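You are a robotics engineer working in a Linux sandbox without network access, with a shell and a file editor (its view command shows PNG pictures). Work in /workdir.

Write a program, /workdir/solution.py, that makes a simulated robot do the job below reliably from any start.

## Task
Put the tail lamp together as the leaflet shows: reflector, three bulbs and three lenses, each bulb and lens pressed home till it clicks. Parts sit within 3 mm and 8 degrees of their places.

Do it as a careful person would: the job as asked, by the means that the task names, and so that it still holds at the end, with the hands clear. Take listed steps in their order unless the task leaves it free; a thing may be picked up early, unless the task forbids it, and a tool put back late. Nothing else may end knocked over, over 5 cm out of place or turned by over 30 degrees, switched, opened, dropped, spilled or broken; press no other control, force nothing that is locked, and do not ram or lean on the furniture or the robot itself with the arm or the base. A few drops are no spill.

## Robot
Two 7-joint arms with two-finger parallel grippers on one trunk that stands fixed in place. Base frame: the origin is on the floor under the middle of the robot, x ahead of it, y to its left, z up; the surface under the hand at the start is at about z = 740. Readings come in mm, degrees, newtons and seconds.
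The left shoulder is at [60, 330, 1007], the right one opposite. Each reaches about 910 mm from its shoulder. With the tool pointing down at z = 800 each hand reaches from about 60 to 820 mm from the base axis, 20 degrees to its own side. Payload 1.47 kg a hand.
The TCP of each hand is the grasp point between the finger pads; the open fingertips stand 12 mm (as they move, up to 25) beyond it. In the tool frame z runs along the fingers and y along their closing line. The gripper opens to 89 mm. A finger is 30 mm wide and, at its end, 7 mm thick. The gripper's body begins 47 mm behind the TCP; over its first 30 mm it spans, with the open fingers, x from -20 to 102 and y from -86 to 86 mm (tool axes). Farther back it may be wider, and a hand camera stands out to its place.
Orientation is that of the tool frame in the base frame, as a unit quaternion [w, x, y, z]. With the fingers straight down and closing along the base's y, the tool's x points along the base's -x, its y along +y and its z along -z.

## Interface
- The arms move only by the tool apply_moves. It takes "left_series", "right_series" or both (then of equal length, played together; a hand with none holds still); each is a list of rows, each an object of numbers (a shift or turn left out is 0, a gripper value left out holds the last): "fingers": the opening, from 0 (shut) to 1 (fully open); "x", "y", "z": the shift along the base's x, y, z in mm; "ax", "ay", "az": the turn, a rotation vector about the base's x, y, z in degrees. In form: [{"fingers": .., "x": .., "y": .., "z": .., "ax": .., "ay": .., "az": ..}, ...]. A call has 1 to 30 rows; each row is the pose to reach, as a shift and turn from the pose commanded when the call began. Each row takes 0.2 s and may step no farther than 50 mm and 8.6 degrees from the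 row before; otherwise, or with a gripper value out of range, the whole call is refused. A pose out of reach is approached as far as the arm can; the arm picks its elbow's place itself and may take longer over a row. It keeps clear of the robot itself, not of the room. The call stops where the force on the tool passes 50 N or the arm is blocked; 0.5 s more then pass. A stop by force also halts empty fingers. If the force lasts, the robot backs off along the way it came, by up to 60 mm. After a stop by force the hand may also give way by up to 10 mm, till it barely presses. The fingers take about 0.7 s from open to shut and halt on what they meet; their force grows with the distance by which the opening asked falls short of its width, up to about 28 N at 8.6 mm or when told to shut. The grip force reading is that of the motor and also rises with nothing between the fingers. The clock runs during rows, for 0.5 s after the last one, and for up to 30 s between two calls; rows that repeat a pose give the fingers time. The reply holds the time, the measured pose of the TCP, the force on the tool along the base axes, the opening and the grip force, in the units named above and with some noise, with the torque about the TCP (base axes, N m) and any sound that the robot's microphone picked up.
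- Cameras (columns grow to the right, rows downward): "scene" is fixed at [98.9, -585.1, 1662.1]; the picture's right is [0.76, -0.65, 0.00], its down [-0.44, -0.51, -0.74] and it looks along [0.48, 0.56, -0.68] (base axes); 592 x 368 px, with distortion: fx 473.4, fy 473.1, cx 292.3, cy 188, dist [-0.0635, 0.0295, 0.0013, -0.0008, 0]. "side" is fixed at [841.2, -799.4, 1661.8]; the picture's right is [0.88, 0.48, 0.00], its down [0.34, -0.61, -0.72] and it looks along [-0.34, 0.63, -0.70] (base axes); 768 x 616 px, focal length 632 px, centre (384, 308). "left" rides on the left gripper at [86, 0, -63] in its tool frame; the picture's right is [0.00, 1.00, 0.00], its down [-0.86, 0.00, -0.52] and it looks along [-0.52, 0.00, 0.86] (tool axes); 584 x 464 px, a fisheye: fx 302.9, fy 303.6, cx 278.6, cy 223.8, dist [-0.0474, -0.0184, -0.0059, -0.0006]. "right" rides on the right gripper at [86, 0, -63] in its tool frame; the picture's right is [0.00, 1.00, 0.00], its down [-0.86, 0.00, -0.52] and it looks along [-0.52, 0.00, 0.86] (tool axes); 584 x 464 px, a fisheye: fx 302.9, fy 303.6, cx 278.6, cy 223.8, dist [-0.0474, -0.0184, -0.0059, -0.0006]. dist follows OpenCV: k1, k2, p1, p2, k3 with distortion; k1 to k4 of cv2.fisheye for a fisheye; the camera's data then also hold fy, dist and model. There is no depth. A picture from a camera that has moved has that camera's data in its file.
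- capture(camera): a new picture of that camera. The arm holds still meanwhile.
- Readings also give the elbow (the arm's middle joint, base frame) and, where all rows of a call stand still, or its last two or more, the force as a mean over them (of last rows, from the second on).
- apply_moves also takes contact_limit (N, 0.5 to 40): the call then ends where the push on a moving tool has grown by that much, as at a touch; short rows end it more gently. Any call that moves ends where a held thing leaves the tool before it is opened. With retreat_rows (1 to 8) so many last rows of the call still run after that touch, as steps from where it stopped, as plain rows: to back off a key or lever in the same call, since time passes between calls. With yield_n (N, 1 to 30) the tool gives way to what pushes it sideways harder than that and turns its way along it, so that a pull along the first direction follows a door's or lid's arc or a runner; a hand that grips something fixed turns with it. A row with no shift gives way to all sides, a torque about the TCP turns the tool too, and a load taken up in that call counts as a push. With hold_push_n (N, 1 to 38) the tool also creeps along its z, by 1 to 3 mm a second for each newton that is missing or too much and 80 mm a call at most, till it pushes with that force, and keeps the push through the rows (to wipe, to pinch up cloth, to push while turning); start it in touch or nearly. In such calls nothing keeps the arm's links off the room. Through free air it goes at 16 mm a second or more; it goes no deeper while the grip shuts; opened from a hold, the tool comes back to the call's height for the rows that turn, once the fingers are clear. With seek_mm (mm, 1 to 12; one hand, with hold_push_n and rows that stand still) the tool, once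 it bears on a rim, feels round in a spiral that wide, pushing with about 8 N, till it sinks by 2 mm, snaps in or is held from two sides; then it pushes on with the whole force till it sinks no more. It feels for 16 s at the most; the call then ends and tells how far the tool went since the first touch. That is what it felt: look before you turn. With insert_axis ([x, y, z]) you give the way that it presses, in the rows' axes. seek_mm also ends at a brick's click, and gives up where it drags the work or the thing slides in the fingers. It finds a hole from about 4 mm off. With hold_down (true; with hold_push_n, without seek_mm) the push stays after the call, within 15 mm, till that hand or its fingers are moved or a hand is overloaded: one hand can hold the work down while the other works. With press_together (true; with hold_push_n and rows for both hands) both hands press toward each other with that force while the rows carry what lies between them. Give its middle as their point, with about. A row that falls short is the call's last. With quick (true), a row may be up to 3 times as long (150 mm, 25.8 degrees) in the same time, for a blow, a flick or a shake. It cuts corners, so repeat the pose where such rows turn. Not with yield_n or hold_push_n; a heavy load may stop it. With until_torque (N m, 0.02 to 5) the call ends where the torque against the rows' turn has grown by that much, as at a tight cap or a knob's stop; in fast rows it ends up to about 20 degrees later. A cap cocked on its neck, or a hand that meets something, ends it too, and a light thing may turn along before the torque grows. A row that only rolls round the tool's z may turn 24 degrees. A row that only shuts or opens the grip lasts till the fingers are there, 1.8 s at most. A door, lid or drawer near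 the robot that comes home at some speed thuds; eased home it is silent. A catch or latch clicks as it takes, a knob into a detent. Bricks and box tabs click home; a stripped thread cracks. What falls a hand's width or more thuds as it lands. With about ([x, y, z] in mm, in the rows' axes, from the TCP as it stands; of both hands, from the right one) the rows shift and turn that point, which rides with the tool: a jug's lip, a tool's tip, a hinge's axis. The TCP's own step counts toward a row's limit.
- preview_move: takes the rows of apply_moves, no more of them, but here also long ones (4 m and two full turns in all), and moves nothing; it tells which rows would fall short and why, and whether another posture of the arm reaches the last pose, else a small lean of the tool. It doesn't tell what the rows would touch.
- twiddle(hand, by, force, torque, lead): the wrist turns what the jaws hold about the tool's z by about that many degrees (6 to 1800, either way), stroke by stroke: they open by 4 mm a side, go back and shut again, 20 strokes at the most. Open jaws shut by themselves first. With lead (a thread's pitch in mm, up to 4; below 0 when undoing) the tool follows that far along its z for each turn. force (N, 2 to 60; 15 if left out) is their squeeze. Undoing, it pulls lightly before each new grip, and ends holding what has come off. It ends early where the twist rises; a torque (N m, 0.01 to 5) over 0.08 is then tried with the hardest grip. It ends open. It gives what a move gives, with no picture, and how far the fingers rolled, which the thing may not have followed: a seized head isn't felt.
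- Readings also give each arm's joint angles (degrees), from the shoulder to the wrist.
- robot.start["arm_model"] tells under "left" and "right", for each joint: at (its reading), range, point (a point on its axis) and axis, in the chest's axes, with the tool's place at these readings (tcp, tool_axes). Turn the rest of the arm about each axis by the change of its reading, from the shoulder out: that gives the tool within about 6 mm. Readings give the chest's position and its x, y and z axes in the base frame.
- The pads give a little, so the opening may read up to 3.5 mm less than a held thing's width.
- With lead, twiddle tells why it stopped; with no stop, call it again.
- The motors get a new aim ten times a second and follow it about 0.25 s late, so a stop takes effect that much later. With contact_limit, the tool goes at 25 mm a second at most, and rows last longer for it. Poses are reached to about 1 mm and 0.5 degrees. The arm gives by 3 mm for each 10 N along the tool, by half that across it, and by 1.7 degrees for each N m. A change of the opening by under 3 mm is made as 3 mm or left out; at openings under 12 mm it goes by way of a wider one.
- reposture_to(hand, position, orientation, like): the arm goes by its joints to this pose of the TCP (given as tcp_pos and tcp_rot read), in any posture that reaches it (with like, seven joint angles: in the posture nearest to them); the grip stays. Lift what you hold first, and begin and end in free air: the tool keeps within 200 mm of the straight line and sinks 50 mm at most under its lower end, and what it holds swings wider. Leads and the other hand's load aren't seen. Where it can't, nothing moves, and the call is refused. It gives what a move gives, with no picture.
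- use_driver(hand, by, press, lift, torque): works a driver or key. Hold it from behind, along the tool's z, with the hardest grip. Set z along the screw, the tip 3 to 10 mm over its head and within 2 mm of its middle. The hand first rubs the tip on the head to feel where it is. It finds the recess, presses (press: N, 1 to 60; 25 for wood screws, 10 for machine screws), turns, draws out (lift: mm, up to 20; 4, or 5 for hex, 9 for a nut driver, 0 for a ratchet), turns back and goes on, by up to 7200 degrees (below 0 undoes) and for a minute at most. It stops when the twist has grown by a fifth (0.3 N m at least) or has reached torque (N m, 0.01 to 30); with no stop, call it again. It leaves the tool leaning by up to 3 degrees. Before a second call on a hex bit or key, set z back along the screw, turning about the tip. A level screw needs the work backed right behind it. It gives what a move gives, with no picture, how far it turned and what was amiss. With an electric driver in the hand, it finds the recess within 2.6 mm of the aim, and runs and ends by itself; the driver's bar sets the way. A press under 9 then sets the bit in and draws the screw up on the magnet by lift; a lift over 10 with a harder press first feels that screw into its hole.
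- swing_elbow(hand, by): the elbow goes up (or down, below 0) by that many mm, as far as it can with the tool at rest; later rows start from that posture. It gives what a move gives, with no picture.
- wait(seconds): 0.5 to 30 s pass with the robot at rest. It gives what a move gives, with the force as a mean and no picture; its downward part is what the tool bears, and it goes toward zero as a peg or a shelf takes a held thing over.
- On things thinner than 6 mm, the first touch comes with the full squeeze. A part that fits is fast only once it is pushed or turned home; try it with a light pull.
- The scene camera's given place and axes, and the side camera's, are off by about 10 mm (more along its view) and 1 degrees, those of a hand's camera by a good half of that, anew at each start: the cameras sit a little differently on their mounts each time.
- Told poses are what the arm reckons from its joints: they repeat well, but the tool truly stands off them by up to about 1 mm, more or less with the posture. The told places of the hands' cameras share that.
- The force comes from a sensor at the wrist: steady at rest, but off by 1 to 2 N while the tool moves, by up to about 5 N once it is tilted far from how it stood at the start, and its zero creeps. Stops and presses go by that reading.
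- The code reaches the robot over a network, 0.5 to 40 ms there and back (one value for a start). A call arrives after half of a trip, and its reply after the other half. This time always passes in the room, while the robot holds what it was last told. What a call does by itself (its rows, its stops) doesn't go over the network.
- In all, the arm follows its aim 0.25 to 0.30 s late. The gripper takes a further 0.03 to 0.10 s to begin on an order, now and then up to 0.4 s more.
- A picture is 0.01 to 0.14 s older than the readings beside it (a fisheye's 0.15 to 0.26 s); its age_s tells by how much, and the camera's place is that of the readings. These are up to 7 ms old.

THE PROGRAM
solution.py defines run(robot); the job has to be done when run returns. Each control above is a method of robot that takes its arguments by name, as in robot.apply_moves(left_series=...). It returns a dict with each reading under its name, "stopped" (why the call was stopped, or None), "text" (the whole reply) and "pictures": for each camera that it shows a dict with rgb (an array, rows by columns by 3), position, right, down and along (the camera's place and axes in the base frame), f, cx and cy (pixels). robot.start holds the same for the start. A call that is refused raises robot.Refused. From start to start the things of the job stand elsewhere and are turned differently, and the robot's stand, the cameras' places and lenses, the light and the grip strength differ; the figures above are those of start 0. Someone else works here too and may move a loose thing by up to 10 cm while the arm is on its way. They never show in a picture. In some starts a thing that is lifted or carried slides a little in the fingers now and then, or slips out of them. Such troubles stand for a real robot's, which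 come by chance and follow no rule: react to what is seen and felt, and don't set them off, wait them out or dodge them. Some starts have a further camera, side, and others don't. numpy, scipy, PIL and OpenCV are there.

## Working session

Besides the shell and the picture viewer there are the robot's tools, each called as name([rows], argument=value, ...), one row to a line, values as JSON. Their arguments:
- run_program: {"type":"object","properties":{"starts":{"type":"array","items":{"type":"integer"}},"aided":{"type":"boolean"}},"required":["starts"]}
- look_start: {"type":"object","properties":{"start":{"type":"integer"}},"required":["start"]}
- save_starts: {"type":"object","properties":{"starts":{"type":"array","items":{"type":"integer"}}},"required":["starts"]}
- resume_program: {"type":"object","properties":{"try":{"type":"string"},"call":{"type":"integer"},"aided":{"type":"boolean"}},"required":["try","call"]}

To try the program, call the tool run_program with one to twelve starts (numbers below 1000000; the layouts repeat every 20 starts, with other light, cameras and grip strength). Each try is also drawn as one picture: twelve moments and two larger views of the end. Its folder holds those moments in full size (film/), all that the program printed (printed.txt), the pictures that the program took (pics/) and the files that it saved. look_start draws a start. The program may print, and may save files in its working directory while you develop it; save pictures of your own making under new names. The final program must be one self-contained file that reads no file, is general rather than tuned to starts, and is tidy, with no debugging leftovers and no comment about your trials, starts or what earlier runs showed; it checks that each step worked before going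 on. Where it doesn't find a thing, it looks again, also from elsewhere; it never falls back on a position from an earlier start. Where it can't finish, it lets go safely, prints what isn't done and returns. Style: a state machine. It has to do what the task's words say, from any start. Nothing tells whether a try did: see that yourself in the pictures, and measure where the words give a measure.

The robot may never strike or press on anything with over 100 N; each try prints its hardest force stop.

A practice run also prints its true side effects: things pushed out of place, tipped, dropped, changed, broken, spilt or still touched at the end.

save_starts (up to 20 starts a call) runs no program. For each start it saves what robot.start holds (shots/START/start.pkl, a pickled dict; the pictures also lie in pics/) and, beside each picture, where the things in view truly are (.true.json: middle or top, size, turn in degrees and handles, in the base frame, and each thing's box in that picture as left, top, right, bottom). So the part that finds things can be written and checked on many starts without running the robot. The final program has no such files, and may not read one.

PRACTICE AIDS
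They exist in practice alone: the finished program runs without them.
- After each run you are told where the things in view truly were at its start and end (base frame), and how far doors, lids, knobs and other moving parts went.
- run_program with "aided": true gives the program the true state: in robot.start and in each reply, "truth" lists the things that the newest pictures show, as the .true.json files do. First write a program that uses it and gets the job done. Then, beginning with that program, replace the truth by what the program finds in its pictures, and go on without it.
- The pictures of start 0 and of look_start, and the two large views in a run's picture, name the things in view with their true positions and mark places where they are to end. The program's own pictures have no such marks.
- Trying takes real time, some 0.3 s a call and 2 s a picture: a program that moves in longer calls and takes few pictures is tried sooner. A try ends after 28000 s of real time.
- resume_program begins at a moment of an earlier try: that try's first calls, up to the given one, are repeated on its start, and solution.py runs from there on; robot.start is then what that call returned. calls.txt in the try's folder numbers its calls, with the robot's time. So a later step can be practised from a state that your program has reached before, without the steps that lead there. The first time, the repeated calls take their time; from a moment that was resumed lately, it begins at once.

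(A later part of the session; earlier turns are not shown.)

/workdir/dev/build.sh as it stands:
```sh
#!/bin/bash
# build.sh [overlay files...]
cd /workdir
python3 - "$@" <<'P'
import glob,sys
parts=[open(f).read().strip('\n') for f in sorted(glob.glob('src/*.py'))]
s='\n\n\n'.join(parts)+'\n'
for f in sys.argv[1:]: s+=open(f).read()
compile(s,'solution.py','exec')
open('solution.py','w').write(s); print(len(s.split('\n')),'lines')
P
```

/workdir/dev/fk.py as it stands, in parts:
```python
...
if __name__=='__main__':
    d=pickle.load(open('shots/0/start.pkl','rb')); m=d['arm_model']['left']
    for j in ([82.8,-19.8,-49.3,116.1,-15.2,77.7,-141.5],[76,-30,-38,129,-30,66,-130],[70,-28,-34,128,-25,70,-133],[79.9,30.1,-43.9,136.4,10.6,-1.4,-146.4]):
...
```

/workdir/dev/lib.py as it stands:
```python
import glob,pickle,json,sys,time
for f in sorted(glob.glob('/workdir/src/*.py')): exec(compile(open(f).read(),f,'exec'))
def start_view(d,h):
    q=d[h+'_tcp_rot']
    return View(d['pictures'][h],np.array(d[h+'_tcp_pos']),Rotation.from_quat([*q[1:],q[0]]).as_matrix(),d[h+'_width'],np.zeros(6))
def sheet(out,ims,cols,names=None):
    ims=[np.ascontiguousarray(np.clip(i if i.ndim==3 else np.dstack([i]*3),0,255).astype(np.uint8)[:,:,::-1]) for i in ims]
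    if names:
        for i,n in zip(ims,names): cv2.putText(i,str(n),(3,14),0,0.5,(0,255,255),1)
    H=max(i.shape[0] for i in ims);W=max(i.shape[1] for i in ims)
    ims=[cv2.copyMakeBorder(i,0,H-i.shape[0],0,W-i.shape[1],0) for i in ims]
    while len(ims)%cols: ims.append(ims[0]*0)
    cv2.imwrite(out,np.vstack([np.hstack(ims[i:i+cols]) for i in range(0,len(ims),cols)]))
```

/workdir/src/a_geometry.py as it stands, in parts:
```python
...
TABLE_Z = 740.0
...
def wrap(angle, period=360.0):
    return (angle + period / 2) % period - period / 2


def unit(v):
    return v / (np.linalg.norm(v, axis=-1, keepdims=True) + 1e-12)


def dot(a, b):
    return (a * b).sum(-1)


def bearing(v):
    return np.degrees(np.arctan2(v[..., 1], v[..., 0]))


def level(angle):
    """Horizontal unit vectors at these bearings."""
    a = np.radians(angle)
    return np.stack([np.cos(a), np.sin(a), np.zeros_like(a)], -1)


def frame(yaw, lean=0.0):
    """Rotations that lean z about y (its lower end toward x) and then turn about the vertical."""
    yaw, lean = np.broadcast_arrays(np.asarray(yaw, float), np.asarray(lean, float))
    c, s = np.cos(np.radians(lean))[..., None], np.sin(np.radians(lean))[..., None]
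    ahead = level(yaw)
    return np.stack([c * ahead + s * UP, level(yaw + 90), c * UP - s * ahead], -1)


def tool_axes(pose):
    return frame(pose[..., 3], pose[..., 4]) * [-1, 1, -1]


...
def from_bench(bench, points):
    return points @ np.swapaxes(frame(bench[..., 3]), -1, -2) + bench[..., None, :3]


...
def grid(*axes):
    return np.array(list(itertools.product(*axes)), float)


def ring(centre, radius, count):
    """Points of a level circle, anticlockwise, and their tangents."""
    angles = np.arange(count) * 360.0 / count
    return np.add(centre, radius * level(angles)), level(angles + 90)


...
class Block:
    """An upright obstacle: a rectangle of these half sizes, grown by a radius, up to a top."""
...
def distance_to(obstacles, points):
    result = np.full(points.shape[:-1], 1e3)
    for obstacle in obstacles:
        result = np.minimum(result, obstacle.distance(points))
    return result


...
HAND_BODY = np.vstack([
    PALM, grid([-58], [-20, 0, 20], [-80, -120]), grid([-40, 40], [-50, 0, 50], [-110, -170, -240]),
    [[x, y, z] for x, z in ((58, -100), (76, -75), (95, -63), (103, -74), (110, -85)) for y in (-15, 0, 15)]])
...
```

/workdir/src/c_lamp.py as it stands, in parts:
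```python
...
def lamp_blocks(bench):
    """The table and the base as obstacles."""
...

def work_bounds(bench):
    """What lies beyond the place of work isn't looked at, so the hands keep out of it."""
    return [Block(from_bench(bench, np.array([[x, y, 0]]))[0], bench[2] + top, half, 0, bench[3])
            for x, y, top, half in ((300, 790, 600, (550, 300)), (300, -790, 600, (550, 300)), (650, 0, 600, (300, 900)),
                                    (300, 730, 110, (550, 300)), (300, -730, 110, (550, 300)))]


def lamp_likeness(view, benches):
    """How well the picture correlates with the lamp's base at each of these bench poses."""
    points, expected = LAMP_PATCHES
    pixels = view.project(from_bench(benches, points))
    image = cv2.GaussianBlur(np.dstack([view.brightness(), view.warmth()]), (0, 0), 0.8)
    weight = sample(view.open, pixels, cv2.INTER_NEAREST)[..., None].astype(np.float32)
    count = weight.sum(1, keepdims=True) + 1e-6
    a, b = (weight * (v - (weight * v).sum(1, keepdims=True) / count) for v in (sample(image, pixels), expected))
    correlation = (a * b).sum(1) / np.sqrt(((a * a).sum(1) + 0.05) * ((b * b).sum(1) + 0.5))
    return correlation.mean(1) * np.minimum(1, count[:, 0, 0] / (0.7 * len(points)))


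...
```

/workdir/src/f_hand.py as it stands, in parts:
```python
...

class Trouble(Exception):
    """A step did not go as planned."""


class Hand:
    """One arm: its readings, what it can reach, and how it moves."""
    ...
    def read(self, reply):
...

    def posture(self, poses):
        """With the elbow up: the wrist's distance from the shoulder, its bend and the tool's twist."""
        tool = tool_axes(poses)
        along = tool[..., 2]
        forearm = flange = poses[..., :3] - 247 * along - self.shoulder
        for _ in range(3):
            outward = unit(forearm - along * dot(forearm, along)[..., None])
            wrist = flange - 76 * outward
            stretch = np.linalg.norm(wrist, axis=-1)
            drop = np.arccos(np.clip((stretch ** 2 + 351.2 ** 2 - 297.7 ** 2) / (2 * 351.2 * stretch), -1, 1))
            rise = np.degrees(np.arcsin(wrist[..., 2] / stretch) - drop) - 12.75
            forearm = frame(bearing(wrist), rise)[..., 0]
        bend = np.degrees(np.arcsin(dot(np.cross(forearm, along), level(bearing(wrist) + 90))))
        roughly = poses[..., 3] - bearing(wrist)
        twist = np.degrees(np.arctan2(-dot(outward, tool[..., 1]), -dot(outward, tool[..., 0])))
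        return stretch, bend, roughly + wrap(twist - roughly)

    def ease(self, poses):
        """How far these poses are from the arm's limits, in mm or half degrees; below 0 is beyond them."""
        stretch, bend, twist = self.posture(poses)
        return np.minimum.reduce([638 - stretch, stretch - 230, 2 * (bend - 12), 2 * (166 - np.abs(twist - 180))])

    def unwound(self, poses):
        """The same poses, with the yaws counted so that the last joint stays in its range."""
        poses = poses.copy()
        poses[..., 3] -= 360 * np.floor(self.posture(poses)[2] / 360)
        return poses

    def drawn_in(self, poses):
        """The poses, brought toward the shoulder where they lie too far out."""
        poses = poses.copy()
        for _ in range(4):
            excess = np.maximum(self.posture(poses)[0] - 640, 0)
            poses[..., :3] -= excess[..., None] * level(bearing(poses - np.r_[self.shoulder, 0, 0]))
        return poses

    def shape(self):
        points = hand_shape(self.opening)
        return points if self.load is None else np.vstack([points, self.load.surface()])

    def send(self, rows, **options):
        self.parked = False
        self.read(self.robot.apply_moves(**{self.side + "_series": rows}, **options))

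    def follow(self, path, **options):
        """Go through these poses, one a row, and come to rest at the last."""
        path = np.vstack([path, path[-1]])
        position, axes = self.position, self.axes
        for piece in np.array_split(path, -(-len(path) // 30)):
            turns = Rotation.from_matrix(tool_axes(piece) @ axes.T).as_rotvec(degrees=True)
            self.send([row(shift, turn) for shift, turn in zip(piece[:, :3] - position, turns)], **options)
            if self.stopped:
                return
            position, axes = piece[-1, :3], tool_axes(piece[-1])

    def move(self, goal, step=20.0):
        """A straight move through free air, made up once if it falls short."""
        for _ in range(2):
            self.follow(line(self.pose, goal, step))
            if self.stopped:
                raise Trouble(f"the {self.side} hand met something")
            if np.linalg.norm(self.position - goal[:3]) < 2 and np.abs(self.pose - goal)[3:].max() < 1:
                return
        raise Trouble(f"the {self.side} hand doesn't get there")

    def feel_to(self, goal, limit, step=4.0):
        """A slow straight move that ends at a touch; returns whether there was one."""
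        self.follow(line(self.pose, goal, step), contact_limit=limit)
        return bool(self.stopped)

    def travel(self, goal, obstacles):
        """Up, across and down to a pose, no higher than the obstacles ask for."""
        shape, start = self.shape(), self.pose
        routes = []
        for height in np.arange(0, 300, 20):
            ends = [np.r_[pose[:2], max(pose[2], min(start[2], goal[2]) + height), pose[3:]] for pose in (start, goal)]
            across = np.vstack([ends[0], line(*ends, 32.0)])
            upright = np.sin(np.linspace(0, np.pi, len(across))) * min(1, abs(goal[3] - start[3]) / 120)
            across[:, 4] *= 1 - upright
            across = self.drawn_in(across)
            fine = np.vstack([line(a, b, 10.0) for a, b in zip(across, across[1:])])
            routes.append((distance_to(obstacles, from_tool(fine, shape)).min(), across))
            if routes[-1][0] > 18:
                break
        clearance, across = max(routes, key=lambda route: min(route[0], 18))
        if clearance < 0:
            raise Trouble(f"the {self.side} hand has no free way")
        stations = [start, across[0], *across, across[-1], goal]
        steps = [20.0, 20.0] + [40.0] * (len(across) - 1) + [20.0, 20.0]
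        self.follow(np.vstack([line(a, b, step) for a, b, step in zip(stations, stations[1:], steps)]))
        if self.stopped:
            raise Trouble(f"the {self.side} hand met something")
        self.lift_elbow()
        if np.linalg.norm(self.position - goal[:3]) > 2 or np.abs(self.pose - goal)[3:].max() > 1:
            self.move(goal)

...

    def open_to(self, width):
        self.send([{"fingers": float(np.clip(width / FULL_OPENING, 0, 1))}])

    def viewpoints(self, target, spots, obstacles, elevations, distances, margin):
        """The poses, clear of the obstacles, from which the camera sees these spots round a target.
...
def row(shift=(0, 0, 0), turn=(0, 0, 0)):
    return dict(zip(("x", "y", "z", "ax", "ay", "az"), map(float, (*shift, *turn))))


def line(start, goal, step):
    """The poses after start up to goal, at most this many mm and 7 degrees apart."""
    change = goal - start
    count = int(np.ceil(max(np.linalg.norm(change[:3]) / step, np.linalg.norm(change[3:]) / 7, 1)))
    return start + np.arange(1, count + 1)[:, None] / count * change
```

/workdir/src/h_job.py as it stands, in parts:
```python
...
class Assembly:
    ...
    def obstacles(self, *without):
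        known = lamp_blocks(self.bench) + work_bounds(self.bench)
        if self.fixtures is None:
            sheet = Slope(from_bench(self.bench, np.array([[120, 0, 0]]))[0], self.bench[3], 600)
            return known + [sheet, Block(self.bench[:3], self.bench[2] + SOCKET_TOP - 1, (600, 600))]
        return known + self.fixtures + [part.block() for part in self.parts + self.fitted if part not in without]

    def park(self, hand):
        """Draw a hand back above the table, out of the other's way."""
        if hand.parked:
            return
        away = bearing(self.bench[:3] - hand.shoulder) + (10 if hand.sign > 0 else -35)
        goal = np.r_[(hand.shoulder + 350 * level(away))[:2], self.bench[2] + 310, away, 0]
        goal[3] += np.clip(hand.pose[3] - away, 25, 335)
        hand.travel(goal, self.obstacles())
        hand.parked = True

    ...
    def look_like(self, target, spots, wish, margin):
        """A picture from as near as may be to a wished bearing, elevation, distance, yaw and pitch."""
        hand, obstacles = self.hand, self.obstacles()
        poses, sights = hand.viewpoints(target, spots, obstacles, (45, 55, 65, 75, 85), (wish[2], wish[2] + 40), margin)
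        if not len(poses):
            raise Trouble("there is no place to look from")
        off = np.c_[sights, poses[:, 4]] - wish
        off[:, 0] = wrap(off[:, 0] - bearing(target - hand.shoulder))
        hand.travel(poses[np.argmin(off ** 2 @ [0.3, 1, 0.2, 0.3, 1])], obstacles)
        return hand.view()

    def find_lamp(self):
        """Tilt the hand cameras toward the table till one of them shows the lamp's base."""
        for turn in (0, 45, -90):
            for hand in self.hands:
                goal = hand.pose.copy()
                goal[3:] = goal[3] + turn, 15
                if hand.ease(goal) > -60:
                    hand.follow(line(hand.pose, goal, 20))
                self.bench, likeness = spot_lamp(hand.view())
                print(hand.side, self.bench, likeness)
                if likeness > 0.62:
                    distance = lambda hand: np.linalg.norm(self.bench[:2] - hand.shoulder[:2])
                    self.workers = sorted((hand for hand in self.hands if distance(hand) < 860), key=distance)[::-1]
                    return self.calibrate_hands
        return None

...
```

View /workdir/pics/v1.png

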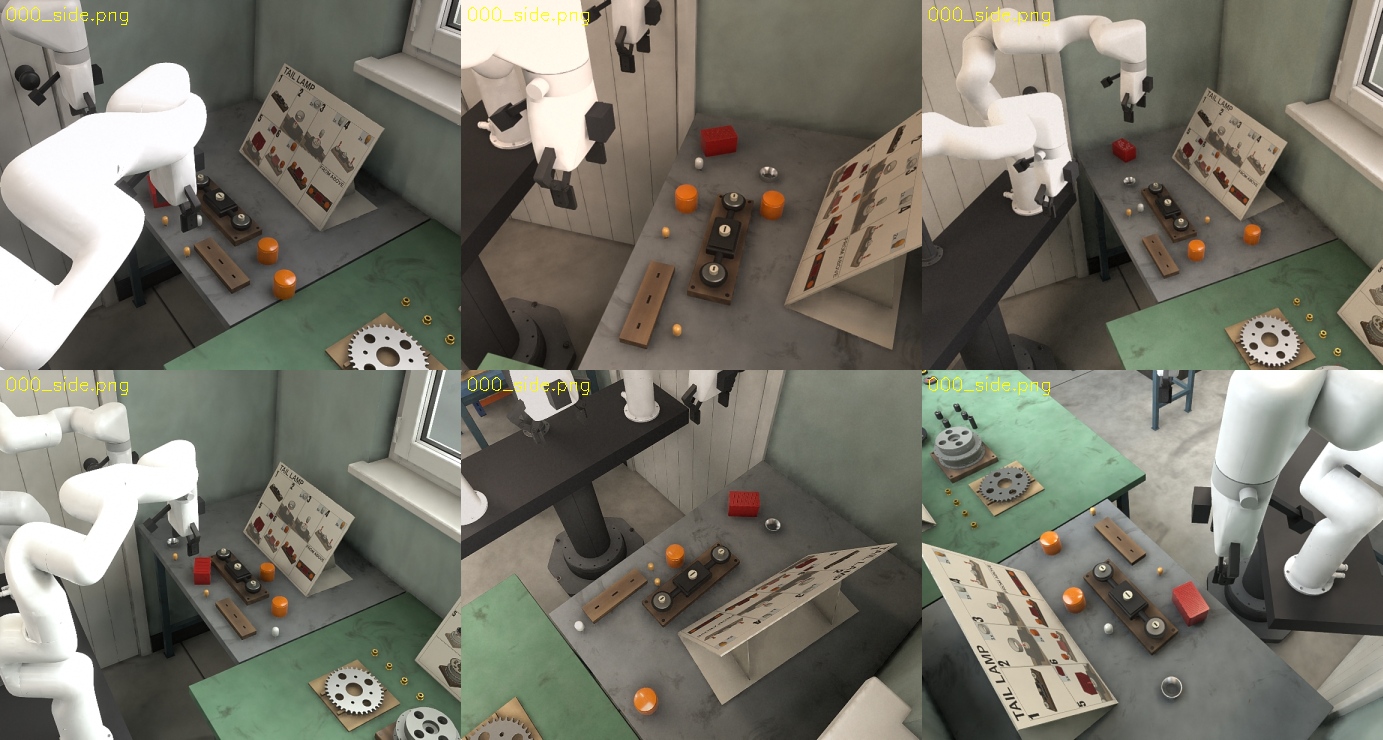

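```bash
cd /workdir && python3 - <<'E'
s=open('src/f_hand.py').read()
a=s.index('    def posture(self, poses):'); b=s.index('    def shape(self):')
s=s[:a]+'''    def posture(self, poses):
        """With the elbow straight up: the wrist's distance, its forward bend, the tool's twist, the joints."""
        tool = tool_axes(poses)
        along = tool[..., 2]
        forearm = flange = poses[..., :3] - 247 * along - self.shoulder
        for _ in range(4):
            outward = unit(forearm - along * dot(forearm, along)[..., None])
            wrist = flange - 76 * outward
            stretch = np.linalg.norm(wrist, axis=-1)
            slope, heading = np.degrees(np.arcsin(wrist[..., 2] / stretch)), bearing(wrist)
            rise = slope - triangle_angle(stretch, FOREARM, UPPER_ARM) - 12.75
            forearm_axes = frame(heading, rise)
            forearm = forearm_axes[..., 0]
        lean = 79.85 - slope - triangle_angle(stretch, UPPER_ARM, FOREARM)
        ahead, aside, above = (dot(along, forearm_axes[..., k]) for k in range(3))
        twist = np.degrees(np.arctan2(-dot(outward, tool[..., 1]), -dot(outward, tool[..., 0])))
        twist = poses[..., 3] - heading + wrap(twist - poses[..., 3] + heading)
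        joints = np.stack([-self.sign * heading, lean, 0 * lean, 90 - rise - lean,
                           -self.sign * np.degrees(np.arctan2(aside, -above)), np.degrees(np.arccos(ahead)),
                           self.sign * (twist - 180)], -1)
        return stretch, np.degrees(np.arcsin(-above)), twist, joints

    def forward(self, joints):
        """The tool's positions and axes at these rows of joint angles."""
        model = self.robot.start["arm_model"][self.side]
        positions, axes = np.array(model["tcp"]), np.array(model["tool_axes"]).T
        for k in range(6, -1, -1):
            turn = Rotation.from_rotvec(np.outer(joints[:, k] - model["at"][k], model["axis"][k]), degrees=True)
            positions, axes = turn.apply(positions - model["point"][k]) + model["point"][k], turn.as_matrix() @ axes
        return positions - model["point"][0] + self.shoulder, axes

    def ease(self, poses):
        """How far these poses are from the arm's limits, in mm or half degrees; below 0 is beyond them."""
        stretch, bend, twist, _ = self.posture(poses)
        return np.minimum.reduce([638 - stretch, stretch - 240, 2 * (bend - 12), 2 * (166 - np.abs(twist - 180))])

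    def unwound(self, poses):
        """The same poses, with the yaws counted so that the last joint stays in its range."""
        poses = poses.copy()
        poses[..., 3] -= 360 * np.floor(self.posture(poses)[2] / 360)
        return poses

    def raised(self, pose, lift):
        """The way straight up from a pose; it bends toward the shoulder where the arm is too short."""
        poses = np.vstack([pose, line(pose, pose + [0, 0, lift, 0, 0], 20.0)])
        for _ in range(4):
            excess = np.maximum(self.posture(poses)[0] - 638, 0)
            poses[1:, :3] -= excess[1:, None] * level(bearing(pose[:3] - self.shoulder))
        return poses

'''+s[b:]
a=s.index('    def travel(self, goal, obstacles):'); b=s.index('    def open_to(self')
s=s[:a]+'''    def swing_to(self, goal):
        """Go by the joints to a pose in free air, with the elbow straight up."""
        self.parked = False
        orientation = np.roll(Rotation.from_matrix(tool_axes(goal)).as_quat(), 1)
        reply = self.robot.reposture_to(hand=self.side, position=goal[:3].tolist(), orientation=orientation.tolist(),
                                        like=self.posture(goal)[3].tolist())
        self.pose = goal
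        self.read(reply)
        if self.stopped:
            raise Trouble(f"the {self.side} hand was stopped on its way")

    def travel(self, goal, obstacles):
        """Up, across and down to a pose, no higher than the obstacles ask for."""
        shape, routes = self.shape(), []
        for height in min(self.pose[2], goal[2]) + np.arange(0, 300, 20):
            up, down = (self.raised(pose, max(0, height - pose[2])) for pose in (self.pose, goal))
            first = self.joints + self.posture(up[-1])[3] - self.posture(self.pose)[3]
            positions, axes = self.forward(np.linspace(first, self.posture(down[-1])[3], 25))
            clearance = distance_to(obstacles, shape @ np.swapaxes(axes, 1, 2) + positions[:, None]).min()
            routes.append((min(clearance, 25), up, down[::-1]))
            if clearance > 25:
                break
        clearance, up, down = max(routes, key=lambda route: route[0])
        if clearance < 5:
            raise Trouble(f"the {self.side} hand has no free way")
        if up[-1, 2] > up[0, 2] + 1:
            self.follow(up[1:])
        self.swing_to(down[0])
        if down[0, 2] > goal[2] + 1:
            self.follow(down[1:])

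'''+s[b:]
a=s.index('    def follow(self'); b=s.index('    def swing_to(self')
s=s[:a]+'''    def follow(self, path, **options):
        """Go through these poses, one a row, and come to rest at the last."""
        path = np.vstack([path, path[-1]])
        position, axes = self.position, self.axes
        for piece in np.array_split(path, -(-len(path) // 30)):
            turns = Rotation.from_matrix(tool_axes(piece) @ axes.T).as_rotvec(degrees=True)
            self.send([row(shift, turn) for shift, turn in zip(piece[:, :3] - position, turns)], **options)
            if self.stopped and not options:
                raise Trouble(f"the {self.side} hand was stopped on its way")
            if self.stopped:
                return
            position, axes = piece[-1, :3], tool_axes(piece[-1])

    def move(self, goal, step=15.0):
        """A short straight move through free air, made up once if it falls short."""
        for _ in range(2):
            self.follow(line(self.pose, goal, step))
            if np.linalg.norm(self.position - goal[:3]) < 2 and np.abs(self.pose - goal)[3:].max() < 1:
                return
        raise Trouble(f"the {self.side} hand doesn't get there")

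    def feel_to(self, goal, limit, step=4.0):
        """A slow straight move that ends at a touch; returns whether there was one."""
        self.follow(line(self.pose, goal, step), contact_limit=limit)
        return bool(self.stopped)

'''+s[b:]
s=s.replace('''class Trouble(Exception):''','''UPPER_ARM, FOREARM = 297.7, 351.2


class Trouble(Exception):''')
open('src/f_hand.py','w').write(s)
s=open('src/a_geometry.py').read()
s=s.replace('''def level(angle):''','''def triangle_angle(a, b, opposite):
    return np.degrees(np.arccos(np.clip((a * a + b * b - opposite ** 2) / (2 * a * b), -1, 1)))


def level(angle):''')
s=s.replace('''grid([-40, 40], [-50, 0, 50], [-110, -170, -240]),''','''grid([-40, 40], [-50, 0, 50], [-110, -170]),
    ring([0, 0, -247], 90, 8)[0],''')
open('src/a_geometry.py','w').write(s)
s=open('src/h_job.py').read()
a=s.index('        away = bearing'); b=s.index('        hand.travel(goal, self.obstacles())')
s=s[:a]+'''        away = bearing(self.bench[:3] - hand.shoulder) + (12 if hand.sign > 0 else -35)
        twist = 35 if hand.posture(hand.pose)[2] < 180 else 325
        goal = np.r_[(hand.shoulder + 390 * level(away))[:2], self.bench[2] + 210, away + twist, 0]
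'''+s[b:]
a=s.index('        for turn in (0, 45'); b=s.index('                self.bench, likeness = spot_lamp')
s=s[:a]+'''        wrists = [np.r_[hand.position[:2], min(hand.position[2], TABLE_Z + 240), hand.pose[3]] for hand in self.hands]
        for turn, pitch in ((0, 15), (50, 15), (-50, 15), (0, 30), (180, -10)):
            for hand, (*place, yaw) in zip(self.hands, wrists):
                place = place + 247 * np.sin(np.radians(pitch)) * level(yaw + turn)
                goals = hand.unwound(np.array([[*place, yaw + turn + more, pitch] for more in (0, 15, -15, 30, -30)]))
                hand.swing_to(goals[np.argmax(hand.ease(goals) > 0)])
'''+s[b:]
open('src/h_job.py','w').write(s)
E
cat > dev/t7.py <<'E'
from lib import *
class Rb: pass
r=Rb(); r.start=pickle.load(open(f'shots/0/start.pkl','rb'))
rng=np.random.default_rng(0)
for side in('left','right'):
    h=Hand(r,side)
    P=h.unwound(np.c_[rng.uniform([450,-300,770],[800,300,950],(2000,3)),rng.uniform(0,360,2000),rng.uniform(-35,35,2000)]); P=P[h.ease(P)>0]
    p,a=h.forward(h.posture(P)[3]); e=np.linalg.norm(p-P[:,:3],axis=1); er=np.degrees(Rotation.from_matrix(a@np.swapaxes(tool_axes(P),1,2)).magnitude())
    print(side,len(P),np.percentile(e,[50,90,100]),np.percentile(er,[50,90,100]))
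E
python3 dev/t7.py
```

```text
left 1033 [  0.14603249   0.60139145 132.50993326] [3.68071629e-02 4.80388009e-01 1.21457061e+02]
right 1041 [  0.18020289   0.62611712 131.68551414] [3.67031382e-02 4.98471649e-01 1.20165028e+02]
```

```bash
cd /workdir && python3 - <<'E'
s=open('src/f_hand.py').read()
s=s.replace('''        forearm = flange = poses[..., :3] - 247 * along - self.shoulder
        for _ in range(4):
            outward = unit(forearm - along * dot(forearm, along)[..., None])
''','''        forearm = flange = poses[..., :3] - 247 * along - self.shoulder
        outward = 0
        for _ in range(7):
            outward = unit(0.5 * outward + unit(forearm - along * dot(forearm, along)[..., None]))
''')
open('src/f_hand.py','w').write(s)
E
cat >> dev/t7.py <<'E'
    k=np.argsort(-e)[:3]; print(np.c_[P[k],e[k],h.posture(P[k])[1],h.posture(P[k])[3]].round())
E
python3 dev/t7.py
```

```text
left 1028 [0.13546706 0.19264443 0.25579191] [0.00750085 0.01302414 0.01584077]
[[ 566. -145.  787.  284.   32.    0.   15.   41.   44.    0.   93.   48.
    23.  104.]
 [ 573. -189.  778.  254.   32.    0.   37.   38.   59.    0.   65.   39.
    51.   88.]
 [ 732.   65.  809.  306.   33.    0.   19.   19.   46.    0.   86.   44.
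    27.  108.]]
right 1039 [0.16040419 0.20499241 0.2644476 ] [0.00523212 0.00753604 0.00970485]
[[578. 262. 826. 276. -34.   0.  38.  43.  64.   0.  50.  36.  50. -73.]
 [603. 246. 782. 261. -31.   0.  31.  43.  65.   0.  55.  31.  37. -59.]
 [722.  53. 789. 262. -23.   0.  49.  25.  67.   0.  47.  24.  55. -68.]]
```

```bash
cd /workdir && dev/build.sh dev/overlay.py
```

```text
724 lines
```

run_program(starts=[0,4], aided=true)

```text
start 0: the program crashed; ended at 4 s after 3 calls; force stops 0; side effects: none; picture: runs/009_start0/film.png
truly, at the start (base frame, mm): reflector bowl middle [594.0, 38.0, 748.0], turned -175.0 degrees; stop lamp bulb middle [656.0, -214.0, 758.0], turned 91.0 degrees; tail lamp lens middle [686.0, 278.0, 765.0], turned 72.0 degrees; indicator bulb middle [548.0, 71.0, 755.0], turned 94.0 degrees; indicator bulb middle [701.0, -158.0, 755.0], turned 4.0 degrees; indicator lens middle [771.0, -104.0, 765.0], turned 17.0 degrees; indicator lens middle [780.0, -236.0, 765.0], turned 130.0 degrees; bulb holder middle [585.0, -120.0, 748.0], turned -90.0 degrees
truly, at the end (base frame, mm): reflector bowl middle [594.0, 38.0, 748.0], turned -175.0 degrees; stop lamp bulb middle [656.0, -214.0, 758.0], turned 91.0 degrees; tail lamp lens middle [686.0, 278.0, 765.0], turned 72.0 degrees; indicator bulb middle [548.0, 71.0, 755.0], turned 94.0 degrees; indicator bulb middle [701.0, -158.0, 755.0], turned 4.0 degrees; indicator lens middle [771.0, -104.0, 765.0], turned 17.0 degrees; indicator lens middle [780.0, -236.0, 765.0], turned 130.0 degrees; bulb holder middle [585.0, -120.0, 748.0], turned -90.0 degrees
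left [685.36  54.67 740.    -1.8 ] 0.668801144551901
calls 3 views 1 real 4
Traceback (most recent call last):
  File "solution.py", line 720, in run
    try: job.run()
         ~~~~~~~^^
  File "solution.py", line 609, in run
    state = state()
  File "solution.py", line 669, in calibrate_hands
    views = [self.look_like(sockets[1], sockets, wish, 30) for wish in wishes[::order]]
             ~~~~~~~~~~~~~~^^^^^^^^^^^^^^^^^^^^^^^^^^^^^^^
  File "solution.py", line 642, in look_like
    hand.travel(poses[np.argmin(off ** 2 @ [0.3, 1, 0.2, 0.3, 1])], obstacles)
    ~~~~~~~~~~~^^^^^^^^^^^^^^^^^^^^^^^^^^^^^^^^^^^^^^^^^^^^^^^^^^^^^^^^^^^^^^^
  File "solution.py", line 555, in travel
    raise Trouble(f"the {self.side} hand has no free way")
<run_path>.Trouble: the right hand has no free way

start 4: the program ran to its end; ended at 69 s after 46 calls; force stops 0; side effects: none; picture: runs/009_start4/film.png
truly, at the start (base frame, mm): reflector bowl middle [734.0, 260.0, 748.0], turned 88.0 degrees; stop lamp bulb middle [611.0, -21.0, 758.0], turned -151.0 degrees; tail lamp lens middle [585.0, 141.0, 765.0], turned -106.0 degrees; indicator bulb middle [541.0, 28.0, 755.0], turned 117.0 degrees; indicator bulb middle [533.0, -100.0, 755.0], turned 177.0 degrees; indicator lens middle [693.0, -208.0, 765.0], turned 126.0 degrees; indicator lens middle [662.0, -312.0, 765.0], turned 144.0 degrees; bulb holder middle [585.0, -170.0, 748.0], turned -90.0 degrees
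truly, at the end (base frame, mm): reflector bowl middle [734.0, 260.0, 748.0], turned 88.0 degrees; stop lamp bulb middle [611.0, -21.0, 758.0], turned -151.0 degrees; tail lamp lens middle [585.0, 141.0, 765.0], turned -106.0 degrees; indicator bulb middle [541.0, 28.0, 755.0], turned 117.0 degrees; indicator bulb middle [533.0, -100.0, 755.0], turned 177.0 degrees; indicator lens middle [693.0, -208.0, 765.0], turned 126.0 degrees; indicator lens middle [662.0, -312.0, 765.0], turned 144.0 degrees; bulb holder middle [585.0, -170.0, 748.0], turned -90.0 degrees; flange nut middle [865.0, -485.0, 746.0], turned -90.0 degrees; bright drive sprocket middle [720.0, -565.0, 757.0], turned -90.0 degrees; lamp leaflet middle [971.0, -8.0, 873.0], turned -94.0 degrees; sprocket board middle [720.0, -565.0, 747.0], turned -90.0 degrees; flange nut middle [865.0, -543.0, 746.0], turned -90.0 degrees
left [668.16  93.6  740.     8.5 ] 0.4740229578027782
right [692.85  -4.63 740.     0.28] 0.6919356949041381
left [690.01  -0.43 739.32  -0.12] [ 4.73  5.69  1.36  0.09 -0.19  0.11] 0.8125984251968504
right [689.47  -0.16 742.42   0.03] [  0.5   -3.62 -12.8   -0.11   0.03   0.54] 0.7731481481481481
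calls 46 views 20 real 72
```

```bash
cd /workdir && d=$(ls -d runs/* | tail -1); grep -v capture $d/log.txt | sed 's/ F .* j / j /' | cut -c1-250
```

```text
1 1.3 swing_to/find_lamp/<module> l [492.6 175.8 979.6] j [  22  -12   -1  132   -8   47 -154] 
3 4.1 swing_to/find_lamp/<module> r [ 521.5 -220.   979.8] j [  15   -9    0  129   -5   46 -162] 
5 7.1 travel/park/use r [ 521.5 -220.3 1130.2] j [  16  -12   -1  107   -4   70 -164] 
6 8.3 swing_to/travel/park/use/calibrate_hands r [ 446.1 -383.2 1130. ] j [  -8  -16    0  107    0   89 -145] 
7 10.9 travel/park/use r [ 446.3 -382.7  949.3] j [  -7  -14   -1  134   -1   60 -144] 
8 13.1 swing_to/travel/look_like/calibrate_hands l [652.2  -4.9 970.6] j [  33   29   -1   82  -13   52 -141] 
10 15.4 swing_to/travel/look_like/calibrate_hands l [633.9  -4.  912.7] j [ 30  43   1  64   0  73 -89] 
12 17.4 swing_to/travel/look_like/calibrate_hands l [687.9  11.2 930.7] j [ 24  46   0  57   8  70 -50] 
14 20.1 swing_to/travel/look_like/calibrate_hands l [669.5   0.6 917.6] j [ 30  29   0  97 -20  26  33] 
16 22.3 swing_to/travel/look_like/calibrate_hands l [652.2 -44.6 938.6] j [36 50 -2 49 -9 78 73] 
18 24.8 swing_to/travel/look_like/calibrate_hands l [653.1  38.2 914. ] j [27 42 -1 66  0 72 98] 
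20 27.5 swing_to/travel/look_like/calibrate_hands l [677.9 273.3 912.3] j [  6  32  -1  82   1  66 101] 
22 32.0 swing_to/travel/look_like/calibrate_hands l [646.5 256.9 929.5] j [  4  13   3 115   2  33  -7] 
24 35.8 swing_to/travel/look_like/calibrate_hands l [668.8 240.8 927.1] j [  10   25    1   92   -9   56 -129] 
26 37.4 swing_to/travel/park/use/calibrate_hands l [435.2 224.6 949.4] j [  16  -14    0  135    0   59 -145] 
27 40.7 travel/look_like/calibrate_hands r [ 445.9 -382.7 1133.4] j [  -6  -16   -2  106    0   90 -144] 
28 42.6 swing_to/travel/look_like/calibrate_hands r [ 574.6  -32.7 1132.6] j [ 29  33   2  44  -1 103 -90] 
29 45.6 travel/look_like/calibrate_hands r [630.9  -1.3 912.2] j [ 28  42   3  66  -2  72 -89] 
31 47.6 swing_to/travel/look_like/calibrate_hands r [684.8 -16.5 931. ] j [ 25  45  -2  60   9  69 -50] 
33 50.4 swing_to/travel/look_like/calibrate_hands r [666.6  -5.8 916.7] j [ 30  28  -1  99 -20  26  33] 
35 52.7 swing_to/travel/look_like/calibrate_hands r [649.1  39.2 937.5] j [36 48 -1 53 -9 76 73] 
37 54.6 swing_to/travel/look_like/calibrate_hands r [650.3 -44.3 912.4] j [26 40  0 68  0 71 98] 
39 56.8 swing_to/travel/look_like/calibrate_hands r [662.1 -31.1 970.8] j [ 25  26  -1  87  11  49 150] 
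41 60.3 swing_to/travel/look_like/calibrate_hands r [ 670.4 -259.5  931.2] j [  5  24  -1  93   9  56 132] 
43 65.4 swing_to/travel/look_like/calibrate_hands r [ 645.6 -257.3  932.8] j [  4  12   3 114   2  34  -6] 
45 68.7 swing_to/travel/look_like/calibrate_hands r [ 672.3 -227.5  914.6] j [  8  32   2  82  -1  66 -98] 
```

```bash
cd /workdir && python3 - <<'E'
s=open('src/c_lamp.py').read()
a=s.index('def work_bounds'); b=s.index('def lamp_likeness')
s=s[:a]+'''def work_bounds(bench):
    """What lies beyond the place of work isn't looked at, so the hands don't work there."""
    shapes = [(300, side * y, top, (550, 300)) for side in (1, -1) for y, top in ((730, 110), (790, 600))]
    return [Block(from_bench(bench, np.array([[x, y, 0]]))[0], bench[2] + top, half, 0, bench[3])
            for x, y, top, half in shapes + [(650, 0, 600, (300, 900))]]


'''+s[b:]
open('src/c_lamp.py','w').write(s)
s=open('src/h_job.py').read()
s=s.replace("known = lamp_blocks(self.bench) + work_bounds(self.bench)","known = lamp_blocks(self.bench)")
s=s.replace("poses, sights = hand.viewpoints(target, spots, obstacles, (45","poses, sights = hand.viewpoints(target, spots, obstacles + work_bounds(self.bench),\n                                        (45")
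open('src/h_job.py','w').write(s)
E
dev/build.sh dev/overlay.py
```

```text
725 lines
```

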